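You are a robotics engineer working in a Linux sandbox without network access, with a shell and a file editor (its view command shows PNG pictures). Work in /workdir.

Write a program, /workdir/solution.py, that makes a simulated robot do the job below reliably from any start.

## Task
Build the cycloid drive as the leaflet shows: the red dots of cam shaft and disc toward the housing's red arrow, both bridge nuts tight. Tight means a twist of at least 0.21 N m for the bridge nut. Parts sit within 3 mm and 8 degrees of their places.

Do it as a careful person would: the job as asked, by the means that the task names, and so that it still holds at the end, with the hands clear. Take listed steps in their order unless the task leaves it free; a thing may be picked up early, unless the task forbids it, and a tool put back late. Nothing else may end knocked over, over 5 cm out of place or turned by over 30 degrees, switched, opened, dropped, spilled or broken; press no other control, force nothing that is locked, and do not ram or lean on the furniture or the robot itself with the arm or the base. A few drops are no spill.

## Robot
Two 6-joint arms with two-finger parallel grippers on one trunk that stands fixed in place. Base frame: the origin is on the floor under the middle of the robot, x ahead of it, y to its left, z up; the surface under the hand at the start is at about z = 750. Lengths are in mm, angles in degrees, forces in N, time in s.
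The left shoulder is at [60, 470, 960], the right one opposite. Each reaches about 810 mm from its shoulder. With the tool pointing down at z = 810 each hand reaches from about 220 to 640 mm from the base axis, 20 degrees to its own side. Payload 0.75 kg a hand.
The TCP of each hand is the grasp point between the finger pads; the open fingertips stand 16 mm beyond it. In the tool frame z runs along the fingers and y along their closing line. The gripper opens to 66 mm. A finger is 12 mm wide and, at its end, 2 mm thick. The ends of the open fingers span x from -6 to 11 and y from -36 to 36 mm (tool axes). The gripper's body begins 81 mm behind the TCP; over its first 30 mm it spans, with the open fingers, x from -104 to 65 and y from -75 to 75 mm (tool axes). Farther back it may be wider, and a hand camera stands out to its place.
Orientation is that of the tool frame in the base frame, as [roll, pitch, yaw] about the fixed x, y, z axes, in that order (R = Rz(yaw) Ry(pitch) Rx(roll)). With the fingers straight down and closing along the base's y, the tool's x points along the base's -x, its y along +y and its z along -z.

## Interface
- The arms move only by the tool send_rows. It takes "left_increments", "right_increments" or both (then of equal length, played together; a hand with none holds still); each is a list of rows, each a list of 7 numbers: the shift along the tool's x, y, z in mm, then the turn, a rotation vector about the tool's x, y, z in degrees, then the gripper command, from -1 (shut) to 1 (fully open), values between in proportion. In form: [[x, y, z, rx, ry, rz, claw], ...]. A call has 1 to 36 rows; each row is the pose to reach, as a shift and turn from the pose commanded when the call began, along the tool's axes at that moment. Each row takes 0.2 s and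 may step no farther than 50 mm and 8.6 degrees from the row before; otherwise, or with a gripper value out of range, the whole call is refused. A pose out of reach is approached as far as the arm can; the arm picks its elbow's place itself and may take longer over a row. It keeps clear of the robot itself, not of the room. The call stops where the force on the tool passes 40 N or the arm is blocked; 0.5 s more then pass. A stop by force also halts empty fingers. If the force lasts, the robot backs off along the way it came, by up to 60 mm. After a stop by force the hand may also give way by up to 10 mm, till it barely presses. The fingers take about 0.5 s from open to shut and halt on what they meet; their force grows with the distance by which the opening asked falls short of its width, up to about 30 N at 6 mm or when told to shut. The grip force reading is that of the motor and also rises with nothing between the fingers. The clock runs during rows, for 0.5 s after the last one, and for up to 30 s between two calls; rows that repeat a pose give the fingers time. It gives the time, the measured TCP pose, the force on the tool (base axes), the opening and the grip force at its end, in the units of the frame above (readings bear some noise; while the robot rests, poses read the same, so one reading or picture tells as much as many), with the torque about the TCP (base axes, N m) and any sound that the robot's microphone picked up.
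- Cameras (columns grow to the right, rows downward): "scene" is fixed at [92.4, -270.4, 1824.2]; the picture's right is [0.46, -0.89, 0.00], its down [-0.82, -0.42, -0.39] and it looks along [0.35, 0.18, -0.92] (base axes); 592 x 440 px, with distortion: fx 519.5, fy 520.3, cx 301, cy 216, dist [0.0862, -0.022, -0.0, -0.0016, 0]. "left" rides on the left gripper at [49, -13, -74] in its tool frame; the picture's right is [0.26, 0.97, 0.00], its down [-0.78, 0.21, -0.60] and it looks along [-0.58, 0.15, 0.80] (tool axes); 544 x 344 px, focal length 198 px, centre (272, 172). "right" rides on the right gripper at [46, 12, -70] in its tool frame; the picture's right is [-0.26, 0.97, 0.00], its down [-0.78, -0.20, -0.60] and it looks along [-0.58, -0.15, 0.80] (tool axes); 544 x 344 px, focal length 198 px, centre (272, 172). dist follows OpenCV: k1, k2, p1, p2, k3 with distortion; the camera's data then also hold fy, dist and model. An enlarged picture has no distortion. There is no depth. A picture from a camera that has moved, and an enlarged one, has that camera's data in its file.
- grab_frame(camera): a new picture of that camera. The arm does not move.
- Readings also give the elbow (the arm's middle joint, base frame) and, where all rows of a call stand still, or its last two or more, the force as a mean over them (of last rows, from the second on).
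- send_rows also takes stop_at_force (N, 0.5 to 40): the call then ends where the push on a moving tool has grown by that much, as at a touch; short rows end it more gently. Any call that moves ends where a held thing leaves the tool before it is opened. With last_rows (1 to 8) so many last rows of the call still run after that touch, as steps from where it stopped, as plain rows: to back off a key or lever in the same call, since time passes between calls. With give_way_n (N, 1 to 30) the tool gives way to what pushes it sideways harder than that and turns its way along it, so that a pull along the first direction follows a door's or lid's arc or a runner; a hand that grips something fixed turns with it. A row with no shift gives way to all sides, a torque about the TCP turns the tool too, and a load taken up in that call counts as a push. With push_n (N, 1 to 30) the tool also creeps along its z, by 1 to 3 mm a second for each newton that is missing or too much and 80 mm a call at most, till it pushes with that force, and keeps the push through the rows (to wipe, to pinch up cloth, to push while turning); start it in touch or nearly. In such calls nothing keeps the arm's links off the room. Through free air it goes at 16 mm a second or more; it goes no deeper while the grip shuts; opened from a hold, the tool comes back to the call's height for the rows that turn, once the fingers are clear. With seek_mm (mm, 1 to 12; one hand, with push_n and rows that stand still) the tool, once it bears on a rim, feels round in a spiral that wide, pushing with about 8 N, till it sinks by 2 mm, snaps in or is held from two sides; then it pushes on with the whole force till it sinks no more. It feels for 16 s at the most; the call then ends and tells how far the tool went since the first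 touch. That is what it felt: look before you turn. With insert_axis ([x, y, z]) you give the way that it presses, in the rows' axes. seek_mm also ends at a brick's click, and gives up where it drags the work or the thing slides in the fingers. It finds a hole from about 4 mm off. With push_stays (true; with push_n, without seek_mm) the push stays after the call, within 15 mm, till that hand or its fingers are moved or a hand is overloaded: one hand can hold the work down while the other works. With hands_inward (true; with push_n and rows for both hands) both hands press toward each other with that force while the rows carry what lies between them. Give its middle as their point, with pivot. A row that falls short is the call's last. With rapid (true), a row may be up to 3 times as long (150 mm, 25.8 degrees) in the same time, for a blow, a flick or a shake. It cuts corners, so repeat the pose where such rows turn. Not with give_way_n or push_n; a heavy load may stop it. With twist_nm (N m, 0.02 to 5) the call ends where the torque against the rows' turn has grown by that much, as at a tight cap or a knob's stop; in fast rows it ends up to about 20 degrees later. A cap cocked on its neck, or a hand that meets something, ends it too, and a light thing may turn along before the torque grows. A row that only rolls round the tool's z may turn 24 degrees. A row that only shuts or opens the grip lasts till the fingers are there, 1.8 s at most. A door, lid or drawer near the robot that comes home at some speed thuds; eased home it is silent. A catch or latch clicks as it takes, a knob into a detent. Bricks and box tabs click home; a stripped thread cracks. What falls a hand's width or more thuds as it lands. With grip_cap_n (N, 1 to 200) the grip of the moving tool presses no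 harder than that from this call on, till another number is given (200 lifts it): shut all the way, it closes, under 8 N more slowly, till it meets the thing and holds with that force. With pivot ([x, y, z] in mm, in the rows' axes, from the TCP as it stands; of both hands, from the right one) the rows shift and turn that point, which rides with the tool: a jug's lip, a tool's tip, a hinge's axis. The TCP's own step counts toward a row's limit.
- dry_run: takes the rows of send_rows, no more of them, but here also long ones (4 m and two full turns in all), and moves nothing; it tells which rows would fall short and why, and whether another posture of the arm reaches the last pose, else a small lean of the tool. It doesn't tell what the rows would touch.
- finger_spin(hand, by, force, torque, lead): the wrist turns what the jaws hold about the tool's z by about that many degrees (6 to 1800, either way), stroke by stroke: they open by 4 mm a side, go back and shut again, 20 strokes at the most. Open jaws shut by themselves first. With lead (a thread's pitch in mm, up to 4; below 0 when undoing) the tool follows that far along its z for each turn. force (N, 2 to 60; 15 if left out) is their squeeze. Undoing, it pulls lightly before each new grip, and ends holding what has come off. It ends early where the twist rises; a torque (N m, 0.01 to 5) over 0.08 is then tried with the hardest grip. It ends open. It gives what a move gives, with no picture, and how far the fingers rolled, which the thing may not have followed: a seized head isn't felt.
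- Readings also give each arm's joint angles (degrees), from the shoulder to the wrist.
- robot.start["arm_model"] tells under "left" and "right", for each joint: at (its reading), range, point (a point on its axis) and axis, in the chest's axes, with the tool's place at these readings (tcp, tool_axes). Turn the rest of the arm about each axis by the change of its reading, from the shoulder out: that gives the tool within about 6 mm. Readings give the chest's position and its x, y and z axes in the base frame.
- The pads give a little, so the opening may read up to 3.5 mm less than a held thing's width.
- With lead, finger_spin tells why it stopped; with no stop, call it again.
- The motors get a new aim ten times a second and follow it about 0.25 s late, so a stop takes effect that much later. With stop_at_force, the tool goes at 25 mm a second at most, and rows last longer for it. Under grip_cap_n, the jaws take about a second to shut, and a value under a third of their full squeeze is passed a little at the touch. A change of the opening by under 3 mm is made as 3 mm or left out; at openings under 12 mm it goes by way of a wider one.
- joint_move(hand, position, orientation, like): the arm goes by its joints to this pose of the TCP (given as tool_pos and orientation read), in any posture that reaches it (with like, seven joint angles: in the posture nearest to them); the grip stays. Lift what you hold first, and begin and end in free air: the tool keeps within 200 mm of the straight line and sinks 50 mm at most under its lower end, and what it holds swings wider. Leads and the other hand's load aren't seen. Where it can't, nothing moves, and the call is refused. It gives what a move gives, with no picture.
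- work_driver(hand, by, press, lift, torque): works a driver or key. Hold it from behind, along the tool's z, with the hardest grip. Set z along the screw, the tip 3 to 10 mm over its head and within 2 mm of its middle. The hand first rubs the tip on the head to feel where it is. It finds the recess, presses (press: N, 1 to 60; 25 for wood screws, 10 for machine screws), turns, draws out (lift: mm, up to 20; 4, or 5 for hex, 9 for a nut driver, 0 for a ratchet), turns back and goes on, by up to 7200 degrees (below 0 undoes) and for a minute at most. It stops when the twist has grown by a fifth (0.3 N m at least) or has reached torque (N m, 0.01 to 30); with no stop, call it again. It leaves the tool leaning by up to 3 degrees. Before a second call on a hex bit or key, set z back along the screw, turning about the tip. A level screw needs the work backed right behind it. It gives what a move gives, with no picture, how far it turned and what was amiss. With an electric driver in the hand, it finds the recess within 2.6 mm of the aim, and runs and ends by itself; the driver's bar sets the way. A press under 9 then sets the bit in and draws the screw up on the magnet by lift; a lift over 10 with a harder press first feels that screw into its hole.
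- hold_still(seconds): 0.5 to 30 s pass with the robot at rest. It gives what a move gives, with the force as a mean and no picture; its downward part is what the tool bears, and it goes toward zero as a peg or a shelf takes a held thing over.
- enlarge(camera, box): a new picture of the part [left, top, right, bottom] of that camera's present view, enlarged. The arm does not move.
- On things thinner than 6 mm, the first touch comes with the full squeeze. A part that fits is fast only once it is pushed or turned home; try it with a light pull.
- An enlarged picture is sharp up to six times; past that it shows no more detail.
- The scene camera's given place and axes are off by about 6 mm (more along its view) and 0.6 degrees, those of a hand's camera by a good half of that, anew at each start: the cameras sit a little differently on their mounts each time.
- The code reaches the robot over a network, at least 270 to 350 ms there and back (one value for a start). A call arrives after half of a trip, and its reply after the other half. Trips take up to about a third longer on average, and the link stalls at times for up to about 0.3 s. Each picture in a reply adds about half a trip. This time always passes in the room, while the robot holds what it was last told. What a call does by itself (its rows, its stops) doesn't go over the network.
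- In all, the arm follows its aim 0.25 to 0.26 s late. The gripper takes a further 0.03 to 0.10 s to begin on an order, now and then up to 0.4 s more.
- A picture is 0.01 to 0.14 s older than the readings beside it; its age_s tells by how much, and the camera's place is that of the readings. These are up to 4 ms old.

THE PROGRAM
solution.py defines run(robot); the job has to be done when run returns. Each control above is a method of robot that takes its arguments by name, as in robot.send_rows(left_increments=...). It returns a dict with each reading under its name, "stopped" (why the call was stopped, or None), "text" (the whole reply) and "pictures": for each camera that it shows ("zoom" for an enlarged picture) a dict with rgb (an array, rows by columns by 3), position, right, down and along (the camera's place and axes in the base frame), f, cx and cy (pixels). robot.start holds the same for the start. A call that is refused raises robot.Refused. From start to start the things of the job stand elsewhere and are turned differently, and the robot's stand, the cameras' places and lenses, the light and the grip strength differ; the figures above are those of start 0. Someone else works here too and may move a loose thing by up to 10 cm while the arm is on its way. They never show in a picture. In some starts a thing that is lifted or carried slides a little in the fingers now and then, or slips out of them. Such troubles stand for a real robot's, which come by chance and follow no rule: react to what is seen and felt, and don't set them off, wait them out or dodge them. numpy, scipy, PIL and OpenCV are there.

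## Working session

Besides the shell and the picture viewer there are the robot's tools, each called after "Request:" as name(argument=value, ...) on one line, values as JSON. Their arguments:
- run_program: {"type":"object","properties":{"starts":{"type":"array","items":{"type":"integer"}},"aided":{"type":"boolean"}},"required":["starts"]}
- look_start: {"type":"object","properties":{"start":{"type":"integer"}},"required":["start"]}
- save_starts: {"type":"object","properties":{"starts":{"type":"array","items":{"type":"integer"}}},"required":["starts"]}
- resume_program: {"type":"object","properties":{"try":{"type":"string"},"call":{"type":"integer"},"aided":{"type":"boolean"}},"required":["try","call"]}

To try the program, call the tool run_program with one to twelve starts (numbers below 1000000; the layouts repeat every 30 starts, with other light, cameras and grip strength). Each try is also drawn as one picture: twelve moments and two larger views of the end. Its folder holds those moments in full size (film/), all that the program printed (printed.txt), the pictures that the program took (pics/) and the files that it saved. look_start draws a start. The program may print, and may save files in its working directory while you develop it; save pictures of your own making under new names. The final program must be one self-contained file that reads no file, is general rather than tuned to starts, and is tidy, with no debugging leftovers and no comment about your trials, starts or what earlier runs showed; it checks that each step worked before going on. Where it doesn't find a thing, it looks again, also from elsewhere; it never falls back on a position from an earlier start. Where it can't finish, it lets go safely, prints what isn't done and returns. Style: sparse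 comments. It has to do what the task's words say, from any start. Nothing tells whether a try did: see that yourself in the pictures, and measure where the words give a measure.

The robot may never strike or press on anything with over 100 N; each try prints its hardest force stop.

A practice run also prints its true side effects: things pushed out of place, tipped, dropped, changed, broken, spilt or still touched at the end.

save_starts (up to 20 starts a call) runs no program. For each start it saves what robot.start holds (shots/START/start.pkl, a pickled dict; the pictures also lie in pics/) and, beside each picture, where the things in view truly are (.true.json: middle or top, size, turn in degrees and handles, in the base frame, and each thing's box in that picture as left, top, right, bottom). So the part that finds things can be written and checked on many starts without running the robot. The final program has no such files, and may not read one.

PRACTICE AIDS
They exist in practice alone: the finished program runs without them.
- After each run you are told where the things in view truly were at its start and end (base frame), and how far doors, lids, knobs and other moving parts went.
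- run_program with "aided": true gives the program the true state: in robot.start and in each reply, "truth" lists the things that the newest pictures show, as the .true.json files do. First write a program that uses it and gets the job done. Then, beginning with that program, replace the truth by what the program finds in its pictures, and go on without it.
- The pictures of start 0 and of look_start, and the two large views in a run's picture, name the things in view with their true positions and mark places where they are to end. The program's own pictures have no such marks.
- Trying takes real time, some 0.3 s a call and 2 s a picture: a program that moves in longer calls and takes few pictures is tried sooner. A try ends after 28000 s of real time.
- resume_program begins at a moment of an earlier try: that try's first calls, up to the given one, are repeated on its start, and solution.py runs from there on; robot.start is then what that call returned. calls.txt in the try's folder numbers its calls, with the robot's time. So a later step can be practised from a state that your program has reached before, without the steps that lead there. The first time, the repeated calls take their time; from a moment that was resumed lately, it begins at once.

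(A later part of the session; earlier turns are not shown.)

```bash
cd /workdir && cat src/30_view* src/40_arm*
```

```text
# ---------------------------------------------------------------- pictures

def sample(image, uv):
    uv = np.ascontiguousarray(uv, np.float32)
    flat = uv.reshape(-1, 2)
    padded = np.zeros(((len(flat) // 256 + 1) * 256, 2), np.float32)
    padded[:len(flat)] = flat
    out = cv2.remap(image, padded.reshape(-1, 256, 2), None, cv2.INTER_LINEAR)
    return out.reshape((len(padded),) + image.shape[2:])[:len(flat)].reshape(uv.shape[:-1] + image.shape[2:])


class Image:
    def __init__(self, rgb):
        self.rgb = rgb


@functools.lru_cache(maxsize=8)
def reduced(image, factor):
    return Image(cv2.resize(image.rgb.astype(np.float32), None, fx=factor, fy=factor, interpolation=cv2.INTER_AREA))


@functools.lru_cache(maxsize=10)
def edge_maps(image):
    """The squared gradient as size and doubled direction, its noise level, and the clear directions."""
    smooth = cv2.GaussianBlur(np.sqrt(image.rgb.astype(np.float32) + 4), (0, 0), 1.0)
    gx = cv2.Scharr(smooth, cv2.CV_32F, 1, 0, scale=1 / 32)
    gy = cv2.Scharr(smooth, cv2.CV_32F, 0, 1, scale=1 / 32)
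    ones = np.ones((1, 3), np.float32)
    xx, yy, xy = (cv2.transform(a * b, ones) for a, b in ((gx, gx), (gy, gy), (gx, gy)))
    field = cv2.merge([xx + yy, xx - yy, 2 * xy])
    grain = float(np.median(field[::3, ::3, 0])) + 2e-4
    return field, grain, field[..., 1:] / (field[..., :1] + 6 * grain)


def doubled(normals):
    return np.stack([normals[..., 0] ** 2 - normals[..., 1] ** 2, 2 * normals[..., 0] * normals[..., 1]], -1)


class View:
    """A picture, the camera's pose, and the bodies before the lens in the camera's frame."""

    def __init__(self, image, focal, centre, pose, screens=(), arm=None):
        self.image, self.rgb, self.size = image, image.rgb, np.array(image.rgb.shape[1::-1])
        self.focal, self.centre, self.pose, self.screens = focal, np.asarray(centre, float), pose, list(screens)
        self.arm, self.joints = arm, arm and arm.joints

    @property
    def eye(self):
        return self.pose[:3, 3]

    def seen_from(self, pose):
        other = copy.copy(self)
        other.pose = pose
        return other

    def coarse(self, point, scale):
        """The same view with about so many pixels to a mm at that point."""
        k = 2 ** (-max(0, round(2 * np.log2(self.scale(point) / scale))) / 2)
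        if k == 1:
            return self
        return View(reduced(self.image, k), self.focal * k, (self.centre + 0.5) * k - 0.5, self.pose, self.screens)

    def local(self, points):
        return (points - self.eye) @ self.pose[:3, :3]

    def project(self, points):
        local = self.local(points)
        return self.focal * local[..., :2] / np.maximum(local[..., 2:], 1) + self.centre

    def rays(self, uv):
        flat = (np.asarray(uv, float) - self.centre) / self.focal
        return np.concatenate([flat, np.ones(flat.shape[:-1] + (1,))], -1) @ self.pose[:3, :3].T

    def on_level(self, uv, z):
        rays = self.rays(uv)
        return self.eye + rays * ((z - self.eye[2]) / np.minimum(rays[..., 2:], -1e-3))

    def scale(self, point):
        return self.focal / max(self.local(point)[2], 1)

    def shows(self, points, others=(), border=3):
        uv = self.project(points)
        seen = ((uv > border) & (uv < self.size - 1 - border)).all(1) & (self.local(points)[:, 2] > 20)
        bodies = [(shape, self.pose @ pose, 0.8) for shape, pose in self.screens]
        for shape, pose, margin in bodies + [(shape, pose, 0.3) for shape, pose in others]:
            if seen.any():
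                back = inverse(pose)
                seen[seen] = ~shape.hides(carry(back, points[seen]), carry(back, self.eye), margin)
        return seen

    def place(self, outline, pose):
        """An outline's points in the room, and their normals in the picture."""
        points, tangents = carry(pose, outline[0]), outline[1] @ pose[:3, :3].T
        along = self.project(points + 0.1 * tangents) - self.project(points)
        return points, unit(along[:, ::-1] * [1, -1])

    def contour(self, shape, pose, others=()):
        """The part of the outline that is in sight, and its share of the whole."""
        points, normals = self.place(shape.outline(carry(inverse(pose), self.eye)), pose)
        seen = self.shows(points, others)
        return points[seen], normals[seen], float(seen.mean())

    def scan(self, points, normals, offsets):
        """How well the picture's edges agree with a contour, for each of these shifts of it."""
        local = self.local(points).astype(np.float32)
        moves = (offsets @ self.pose[:3, :3]).astype(np.float32)
        x, y, z = (moves[:, k, None] + local[:, k] for k in range(3))
        zoom = np.float32(self.focal) / np.maximum(z, 1)
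        u, v = x * zoom + np.float32(self.centre[0]), y * zoom + np.float32(self.centre[1])
        flow = cv2.remap(edge_maps(self.image)[2], u, v, cv2.INTER_LINEAR)
        return flow.reshape(len(moves), -1) @ doubled(normals).astype(np.float32).ravel() / len(points)

    def edges(self, uv, normals, span):
        """How far along each normal the picture has an edge, and how clear that edge is."""
        steps = np.arange(-np.ceil(span) - 1, np.ceil(span) + 1.1, 0.5)
        field, grain, _ = edge_maps(self.image)
        field = sample(field, uv[:, None] + steps[:, None] * normals[:, None])
        across = (field[..., 1:] * doubled(normals)[:, None]).sum(-1)
        size = np.sqrt(np.maximum(field[..., 0] + across, 0) / 2)
        clear = np.maximum(across, 0) / (field[..., 0] + 12 * grain)
        peak = (size[:, 2:-2] >= size[:, 1:-3]) & (size[:, 2:-2] >= size[:, 3:-1])
        merit = peak * clear[:, 2:-2] * size[:, 2:-2] ** 0.4 * np.exp(-0.7 * (steps[2:-2] / span) ** 2)
        row, best = np.arange(len(uv)), merit.argmax(1) + 2
        before, at, after = size[row, best - 2], size[row, best], size[row, best + 2]
        fine = np.clip(0.5 * (before - after) / np.minimum(before - 2 * at + after, -1e-9), -0.7, 0.7)
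        return steps[best] + fine, clear[row, best] * (merit.max(1) > 0)

    def slopes(self, points, normals, origin):
        """How each edge point moves along its normal with a nudge about origin."""
        local = self.local(points)
        inner = np.c_[normals, -(normals * local[:, :2]).sum(1) / local[:, 2]] * self.focal / local[:, 2:]
        outer = inner @ self.pose[:3, :3].T
        return np.c_[outer, np.cross(points - origin, outer)]

    def likely(self, kind, points):
        """Whether the picture around each point has the edges and the colour for such a part."""
        def share(sign, window):
            size = max(3, int(window * self.scale(points.mean(0))))
            return sample(cv2.blur(sign.astype(np.float32), (size, size)), self.project(points))

        r, g, b = cv2.split(self.rgb.astype(np.float32))
        good = share(np.linalg.norm(edge_maps(self.image)[2], axis=2) > 0.6, min(kind.span, 60)) > 0.12
        if kind.stain == "dark":
            around = cv2.medianBlur(g.astype(np.uint8), int(35 * self.scale(points.mean(0))) * 2 + 1)
            good &= share(g < 0.7 * around, 18) > 0.35
        elif kind.stain:
            good &= share(r > 1.5 * b + 4 if kind.stain == "warm" else b > 1.45 * r + 4, kind.radius * 1.5) > 0.25
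        return good

    def redness(self, points, others=()):
        """For the points in sight, whether each is red."""
        r, g, b = sample(self.rgb.astype(np.float32), self.project(points[self.shows(points, others)])).T
        return (r > 1.6 * g + 5) & (g < 1.35 * b + 10)


# ---------------------------------------------------------------- fitting shapes to pictures

class Fit:
    """A shape's pose in one view, how firmly the view fixes it, and how well the edges agree."""

    def __init__(self, view, shape, pose, prior, firmness, others=(), spans=(1.6, 0.9, 0.5, 0.3)):
        self.view, self.pose, self.score, self.share = view, pose, 0.0, 0.0
        self.firmness, self.pull = np.zeros((6, 6)), np.zeros(6)
        for span in spans:
            points, normals, self.share = view.contour(shape, self.pose, others)
            if len(points) < 12:
                self.score = 0.0
                return
            span = max(2.0, span * view.scale(points.mean(0)))
            offsets, clear = view.edges(view.project(points), normals, span)
            slopes = view.slopes(points, normals, self.pose[:3, 3])
            back, step = firmness @ gap(self.pose, prior), np.zeros(6)
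            for soft in (1.0, 0.6, 0.4, 0.3):
                weight = clear / (1 + ((offsets - slopes @ step) / (soft * span)) ** 2)
                self.firmness = slopes.T @ (slopes * weight[:, None])
                step = np.linalg.solve(self.firmness + firmness, slopes.T @ (weight * offsets) + back)
            misses = offsets - slopes @ step
            self.pull = slopes.T @ (weight * misses)
            self.pose = nudge(self.pose, step)
            self.score = float((np.sqrt(clear) * np.exp(-0.5 * (misses / (0.5 * span)) ** 2)).mean())

    def softened(self, slack):
        """Firmness and pull, given that the camera's own pose is known only so well."""
        ease = np.linalg.inv(np.eye(6) + self.firmness * slack ** 2)
        firmness = ease @ self.firmness
        return (firmness + firmness.T) / 2, ease @ self.pull


def grid(reach, step, axes=(X, Y)):
    line = np.arange(-round(reach / step), round(reach / step) + 1) * step
    a, b = (v.ravel() for v in np.meshgrid(line, line))
    return a[:, None] * axes[0] + b[:, None] * axes[1]


def match(view, shape, poses, offsets, step, others=(), keep=3):
    """The best of these poses, each moved by its best offset."""
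    found = []
    for pose in poses:
        small = view.coarse(pose[:3, 3], 1.8 / step)
        points, normals, share = small.contour(shape, pose, others)
        if len(points) >= 12:
            thin = slice(None, None, len(points) // 120 + 1)
            scores = small.scan(points[thin], normals[thin], offsets)
            found.append((float(scores.max()) * min(1.0, 2 * share), shift(offsets[scores.argmax()]) @ pose))
    return sorted(found, key=lambda item: -item[0])[:keep]


# ---------------------------------------------------------------- the arms

UPPER_ARM, FOREARM, HAND = 305.94, 300.0, 199.8
LOWEST = np.array([-150, -50, 20, -150, 8, -168]) * DEG
HIGHEST = np.array([150, 79, 150, 150, 118, 168]) * DEG
FULL_OPENING = 66.0

# A joint stops short of its aim by its play, which grows with the load, and droops under the load.
PLAY = np.array([0.12, 0.17, 0.17, 0.13, 0.17, 0.13]) * DEG
PLAY_PER_LOAD = np.array([0, 0.08, 0.08, 0, 0, 0]) * DEG
DROOP_PER_LOAD = np.array([0, 0.14, 0.14, 0.5, 0.35, 0]) * DEG

# An arm's errors: the joints' offsets, their bending per N m, and a nudge of the camera's mount.
ARM_USUAL = np.r_[np.array([0, 0.15, -0.6, 0, 0, 0, 0, 0, 0.15, 0.27, 0.17, 0]) * DEG, np.zeros(6)]
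ARM_DOUBT = np.r_[np.array([1, 0.7, 0.7, 2.5, 1.7, 3.5, 0, 0.05, 0.08, 0.1, 0.1, 0]) * DEG, [4] * 3, [0.7 * DEG] * 3]


def about(axis, angle):
    c, s = np.cos(angle), np.sin(angle)
    i, j = (axis + 1) % 3, (axis + 2) % 3
    out = np.zeros(np.shape(angle) + (3, 3))
    out[..., axis, axis] = 1
    out[..., i, i], out[..., i, j], out[..., j, i], out[..., j, j] = c, -s, s, c
    return out


def compose(rotation, position):
    pose = np.zeros(np.broadcast_shapes(rotation.shape[:-2], np.shape(position)[:-1]) + (4, 4))
    pose[..., :3, :3], pose[..., :3, 3], pose[..., 3, 3] = rotation, position, 1
    return pose


def pointing_down(yaw, tilt):
    """Tool axes that lean toward yaw by tilt, with the camera on the lower side."""
    return about(2, yaw) @ about(1, np.pi - tilt)


class Linkage:
    """The kinematics of one arm."""

    def __init__(self, shoulder):
        self.shoulder = np.array(shoulder, float)

    def chain(self, joints):
        """The joints' points and axes, and the tool's pose."""
        base = about(2, joints[..., 0])
        upper = base @ about(1, joints[..., 1])
        fore = upper @ about(1, joints[..., 2])
        rolled = fore @ about(2, joints[..., 3])
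        tool = rolled @ about(1, joints[..., 4]) @ about(2, joints[..., 5])
        elbow = self.shoulder + UPPER_ARM * upper[..., 2]
        wrist = elbow + FOREARM * fore[..., 2]
        shoulder = np.broadcast_to(self.shoulder, wrist.shape)
        points = np.stack([shoulder, shoulder, elbow, wrist, wrist, wrist], -2)
        axes = np.stack([base[..., 2], base[..., 1], base[..., 1], fore[..., 2], rolled[..., 1], tool[..., 2]], -2)
        return points, axes, compose(tool, wrist + HAND * tool[..., 2])

    def pose(self, joints):
        return self.chain(joints)[2]

    def joints(self, pose):
        wrist = pose[..., :3, 3] - HAND * pose[..., :3, 2] - self.shoulder
        cosine = ((wrist ** 2).sum(-1) - UPPER_ARM ** 2 - FOREARM ** 2) / (2 * UPPER_ARM * FOREARM)
        bend = np.arccos(np.clip(cosine, -1, 1))
        swing = np.arctan2(wrist[..., 1], wrist[..., 0])
        lift = (np.arctan2(np.hypot(wrist[..., 0], wrist[..., 1]), wrist[..., 2])
                - np.arctan2(FOREARM * np.sin(bend), UPPER_ARM + FOREARM * np.cos(bend)))
        m = np.swapaxes(about(2, swing) @ about(1, lift + bend), -1, -2) @ pose[..., :3, :3]
        return np.stack([swing, lift, bend, np.arctan2(m[..., 1, 2], m[..., 0, 2]),
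                         np.arccos(np.clip(m[..., 2, 2], -1, 1)), np.arctan2(m[..., 2, 1], -m[..., 2, 0])], -1)

    def torques(self, joints):
        """What the arm's own weight puts on each joint, in N m."""
        points, axes, tool = self.chain(joints)
        elbow, wrist = points[..., 2, :], points[..., 3, :]
        masses = [(0.79, 0.3 * self.shoulder + 0.7 * elbow, 2), (0.73, (elbow + wrist) / 2, 3),
                  (0.9, wrist + 70 * tool[..., :3, 2] - 8 * tool[..., :3, 0], 6)]
        total = np.zeros(np.shape(joints))
        for mass, at, count in masses:
            lever = at[..., None, :] - points[..., :count, :]
            total[..., :count] += 0.0098 * mass * (axes[..., :count, 1] * lever[..., 0]
                                                   - axes[..., :count, 0] * lever[..., 1])
        return total

    def slopes(self, joints, point):
        """How a nudge about that point, carried by the tool, follows from the joints."""
        points, axes, _ = self.chain(joints)
        return np.c_[np.cross(axes, point - points), axes].T


def lens_pose(picture):
    axes = np.array([picture[key] for key in ("right", "down", "along")], float).T
    return compose(Rotation.from_matrix(axes).as_matrix(), np.array(picture["position"], float))


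class Stopped(Exception):
    """The robot ended a move early."""


class Arm:
    """One arm. Joints are as the motors read them; poses are where the hand truly is."""

    def __init__(self, robot, side):
        self.robot, self.side = robot, side
        self.sign = 1 if side == "left" else -1
        self.linkage = Linkage((60, 470 * self.sign, 960))
        self.read(robot.start)
        self.aim, self.ways = self.joints, np.zeros(6)
        self.claw = 1.0
        self.load = None
        wide = robot.start["pictures"][side]
        self.wide = View(Image(np.asarray(wide["rgb"])), wide["f"], (wide["cx"] - 0.5, wide["cy"] - 0.5), np.eye(4))
        self.given_mount = inverse(self.linkage.pose(self.joints)) @ lens_pose(wide)
        self.errors = ARM_USUAL.copy()

    def read(self, reply):
        self.reply = reply
        axes = Rotation.from_euler("xyz", reply[self.side + "_orientation"], degrees=True).as_matrix()
        self.joints = self.linkage.joints(compose(axes, np.array(reply[self.side + "_tool_pos"], float)))
        self.opening, self.twist = float(reply[self.side + "_opening"]), reply[self.side + "_ft_torque"][2]
        return reply

    def true_joints(self, joints, errors=None):
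        errors = self.errors if errors is None else errors
        return joints + errors[:6] + errors[6:12] * self.linkage.torques(joints)

    def pose_at(self, joints):
        return self.linkage.pose(self.true_joints(joints))

    def joints_for(self, pose):
        joints = self.linkage.joints(pose)
        return 2 * joints - self.true_joints(joints)

    def leeway(self, joints):
        return np.minimum(joints - LOWEST, HIGHEST - joints).min(-1)

    @property
    def tool(self):
        return self.pose_at(self.joints)

    @property
    def mount(self):
        return nudge(self.given_mount, self.errors[12:])

    def picture(self, points=None):
        """A view of the whole field, or enlarged so that it just holds these points."""
        if points is None:
            shot = self.robot.grab_frame(camera=self.side)["pictures"][self.side]
        else:
            uv, size = self.wide.seen_from(self.tool @ self.mount).project(points), self.wide.size
            box = size * np.clip(((uv.max(0) - uv.min(0)) / size).max(), 1 / 6, 1)
            corner = np.clip((uv.max(0) + uv.min(0) - box) / 2, 0, size - box)
            box = [int(round(v)) for v in (*corner, *(corner + box))]
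            shot = self.robot.enlarge(camera=self.side, box=box)["pictures"]["zoom"]
        self.joints = self.linkage.joints(lens_pose(shot) @ inverse(self.given_mount))
        screens = [(finger_solids(self.opening), np.eye(4))] + ([self.load.body] if self.load else [])
        return View(Image(np.asarray(shot["rgb"])), float(shot["f"]), (shot["cx"] - 0.5, shot["cy"] - 0.5),
                    self.tool @ self.mount, [(shape, inverse(self.mount) @ pose) for shape, pose in screens], self)

    def play(self, rows):
        rows = np.c_[rows, np.full(len(rows), self.claw)].tolist()
        return self.read(self.robot.send_rows(**{self.side + "_increments": rows}))["stopped"]

    def send(self, path):
        """Plays a list of joint aims, one a row."""
        for first in range(0, len(path), 36):
            part = np.array(path[first:first + 36])
            steps = inverse(self.linkage.pose(self.aim)) @ self.linkage.pose(part)
            self.aim = part[-1]
            turns = Rotation.from_matrix(steps[:, :3, :3]).as_rotvec(degrees=True)
            reason = self.play(np.c_[steps[:, :3, 3], turns])
            if reason:
                self.back_off()
                raise Stopped(reason)

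    def stride(self, start, end, pace):
        """Joint aims from start to end, in steps no longer than pace mm."""
        poses = self.linkage.pose(start + np.linspace(0, 1, 9)[:, None] * (end - start))
        steps = np.array([gap(a, b) for a, b in zip(poses, poses[1:])])
        rows = 8 * max(np.linalg.norm(steps[:, :3], axis=1).max() / pace,
                       np.linalg.norm(steps[:, 3:], axis=1).max() / (min(8.0, pace / 2) * DEG))
        count = int(rows) + 1
        return list(start + (np.arange(1, count + 1) / count)[:, None] * (end - start))

    def lead(self, joints, ways):
        """The aim that brings the joints there when they move these ways."""
        torques = self.linkage.torques(joints)
        return joints + ways * (PLAY + PLAY_PER_LOAD * np.abs(torques)) - DROOP_PER_LOAD * torques

    def go(self, stations, pace=45.0, onward=False):
        """Moves through these joint stations. Onward, it keeps the lead that the aim has now."""
        trim = self.aim - self.lead(self.joints, self.ways) if onward else 0.0
        path, last = [self.aim], self.joints
        for joints, step in zip(stations, np.broadcast_to(pace, len(stations))):
            ways = np.where(np.abs(joints - last) > 0.02 * DEG, np.sign(joints - last), self.ways)
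            if (ways != self.ways).any():
                path += self.stride(path[-1], self.lead(last, ways) + trim, 45.0)
            path += self.stride(path[-1], self.lead(joints, ways) + trim, step)
            last, self.ways = joints, ways
        self.send(path[1:] + path[-1:])

    def course(self, poses):
        """The aims for a row of closely spaced poses; joints that hardly move on the way get no lead."""
        joints = self.joints_for(poses)
        return self.lead(joints, np.clip(np.gradient(joints, axis=0) / (0.4 * DEG), -1, 1))

    def follow(self, aims):
        self.ways = np.zeros(6)
        self.send(self.stride(self.aim, aims[0], 45.0) + [*aims[1:], aims[-1]])

    def steer(self, pose, point, pace=4.0):
        """Takes a point of the tool to where that pose has it, by the wrist and by lowering the shoulder.

        These follow small steps well; the other joints, and a shoulder that turns back, do not.
        """
        for used, weights in (([1, 3, 4, 5], [1, 1, 1, 5, 5, 60]), ([3, 4, 5], [1, 1, 0, 5, 5, 60])):
            joints, weights = self.joints.copy(), np.array(weights)
            for _ in range(3):
                now = self.pose_at(joints)
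                miss = np.r_[carry(pose, point) - carry(now, point), turn_of(pose @ inverse(now))]
                slopes = self.linkage.slopes(self.true_joints(joints), carry(now, point))[:, used]
                joints[used] += np.linalg.lstsq(slopes * weights[:, None], miss * weights, rcond=None)[0]
            if joints[1] >= self.joints[1]:
                break
        self.go([joints], pace, onward=True)
        return carry(pose, point) - carry(self.tool, point)

    def jump(self, joints):
        """Goes there by an order that doesn't build on the last aim."""
        self.ways = np.zeros(6)
        aim = self.lead(joints, self.ways)
        pose = self.linkage.pose(aim)
        angles = Rotation.from_matrix(pose[:3, :3]).as_euler("xyz", degrees=True)
        self.read(self.robot.joint_move(hand=self.side, position=pose[:3, 3].tolist(), orientation=angles.tolist(),
                                        like=list(self.reply[self.side + "_joint angles"])))
        self.aim = aim

    def back_off(self):
        """Rises from wherever the last order has left the aim, and takes a known aim again."""
        if not self.load:
            self.set_opening(self.opening + 12)
        self.play(np.outer([0, 0, 10, 20, 30, 40, 40], np.r_[self.tool[2, :3], 0, 0, 0]))
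        self.jump(np.clip(self.joints, LOWEST, HIGHEST))

    def set_opening(self, opening):
        self.claw = float(np.clip(2 * opening / FULL_OPENING - 1, -1, 1))

    def open_to(self, opening, rows=3):
        self.set_opening(opening)
        self.send([self.aim] * rows)
```

```bash
cd /workdir && cat src/45_survey* src/48_find* src/50_room*
```

```text
# ---------------------------------------------------------------- learning where the arms truly are

def loose(place, angle):
    """The firmness of a pose that is known to about so many mm and radians."""
    return np.diag(np.r_[np.ones(3) * place, np.ones(3) * angle] ** -2.0)


class Sighting:
    """What one view says about the pose of a fixed thing, or of the fingers, before the lens."""

    def __init__(self, fit, thing, slack):
        self.arm, self.joints, self.thing = fit.view.arm, fit.view.joints, thing
        firmness, pull = fit.softened(np.repeat(slack, 3))
        values, vectors = np.linalg.eigh(firmness)
        root = np.sqrt(np.maximum(values, 1e-6))
        self.weights = root[:, None] * vectors.T @ np.kron(np.eye(2), fit.view.pose[:3, :3])
        self.bias = vectors.T @ pull / root
        self.seen = inverse(fit.view.pose) @ fit.pose


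def adjust(sightings):
    """Sets the arms' errors and the places of the sighted things so that all sightings agree."""
    arms = list(dict.fromkeys(s.arm for s in sightings))
    things = list(dict.fromkeys(s.thing for s in sightings if s.thing))
    weights, bias, seen, joints = (np.array([getattr(s, name) for s in sightings])
                                   for name in ("weights", "bias", "seen", "joints"))
    owner = np.array([arms.index(s.arm) for s in sightings])
    target = np.array([things.index(s.thing) if s.thing else -1 for s in sightings])

    def unpack(x):
        errors = ARM_USUAL + x[:18 * len(arms)].reshape(-1, 18) * ARM_DOUBT
        moves = x[18 * len(arms):].reshape(-1, 3) * [30, 30, 0.1]
        return errors, [nudge(t.pose, np.r_[m[:2], 0, 0, 0, m[2]]) for t, m in zip(things, moves)]

    def misses(x):
        errors, poses = unpack(x)
        local = np.array(poses + [np.eye(4)])[target]
        for k, arm in enumerate(arms):
            fixed = (owner == k) & (target >= 0)
            local[fixed] = np.linalg.solve(arm.linkage.pose(arm.true_joints(joints[fixed], errors[k])), local[fixed])
            local[owner == k] = inverse(nudge(arm.given_mount, errors[k, 12:])) @ local[owner == k]
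        turns = Rotation.from_matrix(local[:, :3, :3] @ seen[:, :3, :3].transpose(0, 2, 1)).as_rotvec()
        return (weights @ np.c_[local[:, :3, 3] - seen[:, :3, 3], turns][..., None])[..., 0] - bias

    x = np.r_[np.concatenate([(arm.errors - ARM_USUAL) / (ARM_DOUBT + 1e-12) for arm in arms]), np.zeros(3 * len(things))]
    trust = np.ones((len(sightings), 1))
    for _ in range(5):
        now = misses(x)
        slopes = np.array([((misses(x + 1e-4 * e) - now) * trust).ravel() for e in np.eye(len(x))]).T * 1e4
        x -= np.linalg.solve(slopes.T @ slopes + np.eye(len(x)), slopes.T @ (now * trust).ravel() + x)
        trust = (1 + (misses(x) ** 2).sum(1, keepdims=True) / 25) ** -0.5
    errors, poses = unpack(x)
    for arm, row in zip(arms, errors):
        arm.errors = row
    for thing, pose in zip(things, poses):
        thing.pose = pose
    return misses(x)


def search_fingers(view):
    arm = view.arm
    edges, prior = finger_edges(arm.opening), view.pose @ inverse(arm.mount)
    view.screens = []
    starts = [prior @ shift(unit(arm.mount[:3, 3]) * depth) for depth in range(-12, 13, 4)]
    found = match(view, edges, starts, grid(18, 0.8, view.pose[:3, :2].T), 0.8)
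    fits = [Fit(view, edges, pose, prior, loose(5, 1.2 * DEG)) for _, pose in found]
    return max(fits, key=lambda fit: fit.score, default=None)


def ring_of_holes():
    shape = Shape(3.0).circle(5.17, PLATE)
    for hole in RING:
        shape.circle(6.17, PLATE, hole)
    return shape


def search_housing(view, point, reach):
    """The housing's fit in a view whose own pose may be far off."""
    ring, fits = ring_of_holes(), []
    starts = [standing([point[0], point[1], TABLE + dz], yaw) for yaw in np.arange(0, 40, 5) * DEG for dz in (-12, 12)]
    for _, pose in match(view, ring, starts, grid(reach, 3.0), 3.0, keep=2):
        pose = Fit(view, ring, pose, pose, loose(15, 5 * DEG), spans=(4, 2.5, 1.5)).pose
        for yaw in np.arange(9) * 40 * DEG:
            start = pose @ turn(Z * yaw)
            if view.redness(carry(start, HOUSING.marks)).any():
                fits.append(Fit(view, HOUSING.shape, start, start, loose(15, 5 * DEG)))
    return max(fits, key=lambda fit: fit.score, default=None)


# ---------------------------------------------------------------- finding things

WORKSPACE = np.array([(190.0, -620.0), (650.0, 520.0)])


def ground_points(low, high, step):
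    return lattice(np.arange(low[0], high[0], step), np.arange(low[1], high[1], step), (TABLE,))


def search_mats(views):
    """The two dark squares on the light table, from all views laid together."""
    step, low = 3.0, WORKSPACE[0] - 60
    points = ground_points(low, WORKSPACE[1] + 60, step) + Z * MAT_HEIGHT
    total, count = np.zeros(len(points)), np.zeros(len(points))
    for view in views:
        seen = view.shows(points)
        total[seen] += np.log(sample(view.rgb, view.project(points[seen])).mean(1) + 10)
        count[seen] += 1
    size = (len(np.unique(points[:, 0])), -1)
    light = np.where(count > 0, total / np.maximum(count, 1), np.nan).reshape(size).astype(np.float32)
    along = np.linspace(-0.45, 0.45, 16) * MAT_SIDE
    best, yaws = np.zeros(light.shape), np.zeros(light.shape)
    margin = int(MAT_SIDE / step)
    padded = np.pad(light, margin, constant_values=np.nan)

    def moved(offset):
        i, j = np.rint(offset[:2] / step).astype(int) + margin
        return padded[i:i + light.shape[0], j:j + light.shape[1]]

    for yaw in np.arange(0, 90, 3) * DEG:
        score = 0
        for out, across in (polar(1, yaw + np.array([k, k + 1]) * np.pi / 2) for k in range(4)):
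            for place in out * MAT_SIDE / 2 + along[:, None] * across:
                score += np.nan_to_num(np.clip(moved(place + 7 * out) - moved(place - 7 * out), -0.3, 0.3))
        yaws[score > best] = yaw
        best = np.maximum(best, score)
    mats, best = [], best.ravel() / (0.3 * 4 * len(along))
    while len(mats) < 2 and best.max() > 0.4:
        at = points[best.argmax()] * [1, 1, 0] + Z * TABLE
        mats.append(Thing(MAT, standing(at, yaws.ravel()[best.argmax()])))
        best[np.linalg.norm(points - at, axis=1) < MAT_SIDE] = 0
    return mats


def sharpen(thing, view, others=(), reach=5.0, slack=(0.2, 0.1 * DEG), turns=((0, 0, 0),), least=0.4):
    """Corrects the thing's pose by one more view, and gives the fit."""
    slack, middle = np.repeat(slack, 3), thing.middle
    view = view.coarse(middle, thing.kind.detail)
    step = max(0.8, reach / 12, 1.0 / view.scale(middle))
    starts = [shift(middle) @ turn(vector) @ shift(-middle) @ thing.pose for vector in turns]
    found = match(view, thing.shape, starts, grid(reach, step, view.pose[:3, :2].T), step, others, keep=2)
    room = np.linalg.inv(thing.spread + np.diag(slack ** 2))
    spans = np.array([1.6, 0.9, 0.5, 0.3]) * max(1.0, step / 1.2) ** np.array([1, 1, 0.5, 0])
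    fits = [Fit(view, thing.shape, pose, thing.pose, room, others, spans) for _, pose in found or [(0, thing.pose)]]
    fit = max(fits, key=lambda item: item.score)
    if fit.score > least:
        firmness, pull = fit.softened(slack)
        thing.learn(firmness, firmness @ gap(thing.pose, fit.pose) + pull)
    return fit


@functools.lru_cache(maxsize=None)
def rests(kind, step):
    """The ways in which such a part may rest, with its middle over the origin."""
    def yaws(arc, radius):
        count = int(arc * radius / (2.5 * step)) + 1
        return [turn(Z * arc * k / count) for k in range(count)]

    poses = yaws(kind.period, {SHAFT: ECCENTRIC, FLANGE: 0}.get(kind, kind.radius))
    if kind.rolls:
        poses += [yaw @ turn(Y * np.pi / 2) @ turn(Z * roll * np.pi / 2)
                  for yaw in yaws(np.pi * (2 - kind.reversible), kind.span / 2.5)
                  for roll in ((-1, 0, 1) if kind.period else (0,))]
    if kind is BUSH:
        poses += [yaw @ turn(Y * 24 * DEG) for yaw in yaws(2 * np.pi, 5)]
    poses = [pose @ shift(-kind.middle) for pose in poses]
    return np.array([shift(-Z * carry(pose, kind.corners)[:, 2].min()) @ pose for pose in poses])


@functools.lru_cache(maxsize=2000)
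def rough_outline(shape, way):
    points, tangents = shape.outline(250 * unit(np.array(way)))
    thin = slice(None, None, len(points) // 60 + 1)
    return points[thin], tangents[thin]


def candidates(kind, view, ground, step, count):
    """The likeliest poses of such a part on these points of the ground, by one view."""
    inner = Z * min(kind.height / 2, 14)
    points = ground[view.shows(ground + inner, border=8)]
    if len(points):
        points = points[view.coarse(points.mean(0), 1.8 / step).likely(kind, points + inner)]
    tiles = (points[:, :2] // max(64, kind.span)) @ [1, 100]
    poses, found = rests(kind, step), []
    for tile in np.unique(tiles):
        places = points[tiles == tile]
        centre = places.mean(0)
        small, scores = view.coarse(centre, 1.8 / step), np.zeros((len(poses), len(places)))
        for row, pose in zip(scores, shift(centre) @ poses):
            way = tuple(np.rint(6 * unit((view.eye - pose[:3, 3]) @ pose[:3, :3])))
            row[:] = small.scan(*small.place(rough_outline(kind.shape, way), pose), places - centre)
        best = scores.max(0)
        while best.max() > 0.22:
            k = best.argmax()
            found.append((best[k], shift(places[k]) @ poses[scores[:, k].argmax()]))
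            best[np.linalg.norm(places - places[k], axis=1) < min(kind.span / 2, 20)] = 0
    return sorted(found, key=lambda item: -item[0])[:count]


def clash(thing, other):
    """Whether two things would fill the same room."""
    def inside(a, b):
        points = carry(inverse(b.pose) @ a.pose, np.r_[0.6 * a.kind.corners + 0.4 * a.kind.middle, [a.kind.middle]])
        return any(solid.distance(points).min() < -0.5 for solid in b.shape.solids)

    near = norm(thing.middle - other.middle) < (thing.kind.span + other.kind.span) / 2
    return near and (inside(thing, other) or inside(other, thing))


def search_parts(kind, count, views, ground, known, area, ceiling):
    """Up to so many parts of a kind that several views agree on, best first."""
    step = float(np.clip(kind.span / 28, 1.8, 3.5))
    points = ground_points(*area, step)
    points[:, 2] = ground.height(points)
    points = points[points[:, 2] < ceiling] + Z * RAILS * (kind is BRIDGE)
    others = [thing.body for thing in known]
    guesses = [(score, pose, view) for view in views
               for score, pose in candidates(kind, view, points, step, count + 2)]
    tried, found = [], []
    for _, pose, first in sorted(guesses, key=lambda item: -item[0]):
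        thing = Thing(kind, pose, 2.5, 8 * DEG)
        if any(clash(thing, other) for other in known + [t for t in found if t.score > 0.6]):
            continue
        if sum(norm(thing.middle - middle) < 6 for middle in tried) > 1 or len(tried) > 6 + 3 * count:
            continue
        tried.append(thing.middle)
        scores = []
        for view in [first] + sorted((v for v in views if v is not first), key=lambda v: -v.scale(thing.middle)):
            if len(scores) < 4 and view.shows(thing.corners[::5], others).mean() > 0.6:
                scores.append(sharpen(thing, view, others, 4 if scores else 2, (1.0, 0.3 * DEG)).score)
        thing.score = np.mean((sorted(scores)[::-1] + [0.3, 0.3])[:max(2, len(scores) - 1)])
        found.append(thing)
    chosen = []
    for thing in sorted(found, key=lambda t: -t.score):
        if not any(clash(thing, other) for other in known + chosen):
            chosen.append(thing)
    return chosen


def variants(thing):
    """The thing, and copies in the poses that it could be mistaken for."""
    axis, turns = thing.pose[:3, 2], [np.zeros(3)]
    if len(thing.kind.marks):
        turns += [axis * k * np.pi / 4 for k in range(1, 8)]
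    if thing.kind is BUSH:
        turns += list(polar(14 * DEG, np.arange(6) * np.pi / 3))
    copies = [Thing(thing.kind, thing.pose, 3.0, 8 * DEG) for _ in turns]
    for other, vector in zip(copies, turns):
        other.turn_by(vector)
    return copies


def scrutinise(thing, views, others):
    """Settles the thing's pose by close views, and tells how well they agree with it."""
    rated = []
    for other in variants(thing):
        fits = [sharpen(other, view, others, 7, (0.8, 0.3 * DEG)) for view in views]
        score = np.mean([fit.score for fit in fits])
        red = [v for fit in fits for v in fit.view.redness(carry(fit.pose, thing.kind.marks), [(thing.shape, fit.pose)])]
        rated.append((score + 0.2 * np.mean(red + [0]), score, other.pose))
    _, score, thing.pose = max(rated, key=lambda item: item[0])
    return score


def align_flange(flange, views, others):
    """Turns the flange's pose to where low views show its pins."""
    pins, spins, total = flange_pins(), np.arange(0, 90, 0.5) * DEG, 0
    for view in views:
        seen = Thing(FLANGE, flange.pose, 2.0, 0.5 * DEG)
        pose = sharpen(seen, view, others).pose
        small, plate = view.coarse(seen.middle, 2.0), Shape().rod(36, 17.3, 22.3)
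        outlines = [small.contour(pins, pose @ turn(Z * spin), others + [(plate, pose)]) for spin in spins]
        total += np.array([len(points) and len(points) * small.scan(points, normals, np.zeros((1, 3)))[0]
                           for points, normals, _ in outlines])
    flange.pose = flange.pose @ turn(Z * spins[np.argmax(total)])
    return total


def settle(thing, ground):
    """Puts the thing's pose squarely on the ground that it is nearest to."""
    kind, axis = thing.kind, thing.pose[:3, 2]
    levels = np.r_[ground.height(thing.corners), ground.height(thing.corners, 3)]
    upright = abs(axis[2]) > 0.7
    tip = np.cross(axis, unit(axis * (Z if upright else 1 - Z)))
    if norm(tip) < (12 if np.ptp(levels) < 1 else 4) * DEG and (upright or kind is not SHAFT):
        thing.turn_by(tip)
    if kind is BRIDGE:
        levels = np.r_[levels, levels + RAILS]
    rises = levels - thing.corners[:, 2].min()
    rise = rises[np.abs(rises).argmin()]
    thing.pose = shift(Z * rise * (abs(rise) < 5)) @ thing.pose


# ---------------------------------------------------------------- room to move

CLUTTER = TABLE + 68


class Terrain:
    """The height of everything on the table, to tell where a hand may go."""

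    ORIGIN, SIZE = np.array([60.0, -760.0]), (760, 1520)
    OWN_FRAME = (180.0, 875.0)
    LEAFLET_LEAN, LEAFLET_HEIGHT = 0.45, 270.0

    def __init__(self, bodies, leaflet=np.inf, sides=(-np.inf, np.inf)):
        x, y = (np.arange(count) + first for count, first in zip(self.SIZE, self.ORIGIN))
        self.heights = np.full(self.SIZE, TABLE, np.float32)
        self.heights[:, (y < sides[0]) | (y > sides[1])] = CLUTTER
        wall = TABLE + np.clip((x - leaflet) / self.LEAFLET_LEAN, 0, self.LEAFLET_HEIGHT)
        np.maximum(self.heights, wall[:, None], out=self.heights)
        self.heights[x < self.OWN_FRAME[0]] = self.OWN_FRAME[1]
        for shape, pose in bodies:
            for solid in shape.solids:
                self.paint(solid, pose)
        self.widened = {0: self.heights}

    def paint(self, solid, pose):
        corners = carry(pose, solid.corners)[:, :2] - self.ORIGIN
        low = np.clip(np.floor(corners.min(0)), 0, self.SIZE).astype(int)
        high = np.clip(np.ceil(corners.max(0)) + 1, 0, self.SIZE).astype(int)
        x, y = np.ogrid[low[0]:high[0], low[1]:high[1]]
        planes = solid.planes @ inverse(pose)
        steep = np.where(np.abs(planes[:, 2]) < 1e-4, 1e-4, planes[:, 2])
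        z = -((x[..., None] + self.ORIGIN[0]) * planes[:, 0] + (y[..., None] + self.ORIGIN[1]) * planes[:, 1]
              + planes[:, 3] - 0.3) / steep
        top, bottom = z[..., steep > 0].min(-1), z[..., steep < 0].max(-1)
        window = self.heights[low[0]:high[0], low[1]:high[1]]
        window[:] = np.where(top >= bottom, np.maximum(window, top - 0.3), window)

    def height(self, points, margin=0):
        """The greatest height within margin of each point."""
        if margin not in self.widened:
            kernel = cv2.getStructuringElement(cv2.MORPH_ELLIPSE if margin < 8 else cv2.MORPH_RECT,
                                               (2 * margin + 1,) * 2)
            self.widened[margin] = cv2.dilate(self.heights, kernel)
        cells = np.clip(np.rint(points[..., :2] - self.ORIGIN).astype(int), 0, np.array(self.SIZE) - 1)
        return self.widened[margin][cells[..., 0], cells[..., 1]]

    def headroom(self, poses, points, margin, floor=TABLE):
        """For each pose, how far the lowest of these points stays above what is beneath it."""
        placed = np.swapaxes(poses[..., :3, :3] @ points.T, -1, -2) + poses[..., None, :3, 3]
        return (placed[..., 2] - np.maximum(self.height(placed, margin), floor)).min(-1)


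def hull_points(arm):
    points = [finger_points(max(arm.opening, (arm.claw + 1) * FULL_OPENING / 2))[::2], BODY_POINTS]
    if arm.load:
        corners = arm.load.corners
        points += [corners[::len(corners) // 80 + 1], carry(arm.load.pose, arm.load.shape.points[::4])]
    return np.concatenate(points)


def raised(arm, pose, rise):
    """The joints for the pose that much higher, drawn in where it would be out of reach."""
    pose = shift(Z * rise) @ pose
    inward = unit((arm.linkage.shoulder - pose[:3, 3]) * [1, 1, 0])
    for pull in range(0, 100, 2):
        joints = arm.joints_for(shift(inward * pull) @ pose)
        if joints[2] >= LOWEST[2] - 5 * DEG and joints[1] <= HIGHEST[1] + DEG:
            break
    return np.clip(joints, LOWEST - 5 * DEG, HIGHEST + 3 * DEG)


def travel(arm, terrain, goal):
    """Goes straight up, across above anything that may stand on the table, and down to the goal's joints."""
    points, ends = hull_points(arm), (arm.tool, arm.pose_at(goal))
    lows = np.array([carry(pose, points)[:, 2].min() for pose in ends])
    options = []
    for level in CLUTTER + np.array([25, 40, 55, 75, 100, 130, 165, 200]):
        rises = np.maximum(level - lows, 0)
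        first, last = (raised(arm, pose, rise) for pose, rise in zip(ends, rises))
        poses = arm.pose_at(first + np.linspace(0, 1, 40)[:, None] * (last - first))
        options.append((min(terrain.headroom(poses, points, 15, CLUTTER).min(), 18), -level, *rises))
        if options[-1][0] == 18:
            break
    up, down = max(options)[2:]
    legs = [(raised(arm, ends[0], rise), pace) for rise, pace in ((15, 8), (45, 20), (up, 35)) if 1 < rise <= up]
    legs += [(raised(arm, ends[1], rise), pace) for rise, pace in ((down, 45), (30, 30)) if 1 < rise <= down]
    arm.go(*zip(*legs, (goal, 20 if down > 1 else 45)))


def viewpoint(arm, terrain, point, distance, way):
    """Joints from which the camera sees the point from about that far, and about along way."""
    swing = heading(point - arm.linkage.shoulder)
    yaw, tilt, reach = (v.ravel() for v in np.meshgrid(
        swing + np.arange(-165, 166, 15) * DEG, np.arange(-30, 51, 10) * DEG, (1, 1.2, 1.5, 2)))
    lens = arm.mount[:3, 3]
    ray = unit(np.array([30 if way[2] < -0.55 else -70, 0, TIP]) - lens)
    axes = pointing_down(yaw, tilt)
    poses = compose(axes, point - axes @ lens - (axes @ ray) * (distance * reach)[:, None])
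    joints = arm.joints_for(poses)
    cost = (np.arccos(np.clip(axes @ ray @ way, -1, 1)) / (10 * DEG) + 4 * (reach - 1)
            + np.abs(joints - arm.joints).max(1) / (90 * DEG) + np.abs(joints[:, 3]) / (60 * DEG))
    cost += 1e3 * (arm.leeway(joints) < 0) + 1e3 * (terrain.headroom(poses, hull_points(arm), 15, CLUTTER) < 18)
    return joints[cost.argmin()] if cost.min() < 1e3 else None


def slanted(bearing, angle):
    """The way of a look toward bearing, by angle off straight down."""
    return polar(np.sin(angle), bearing, -np.cos(angle))


def box_around(point, reach, low=0.0, high=0.0):
    return point + lattice((-reach, reach), (-reach, reach), (low, high))
```

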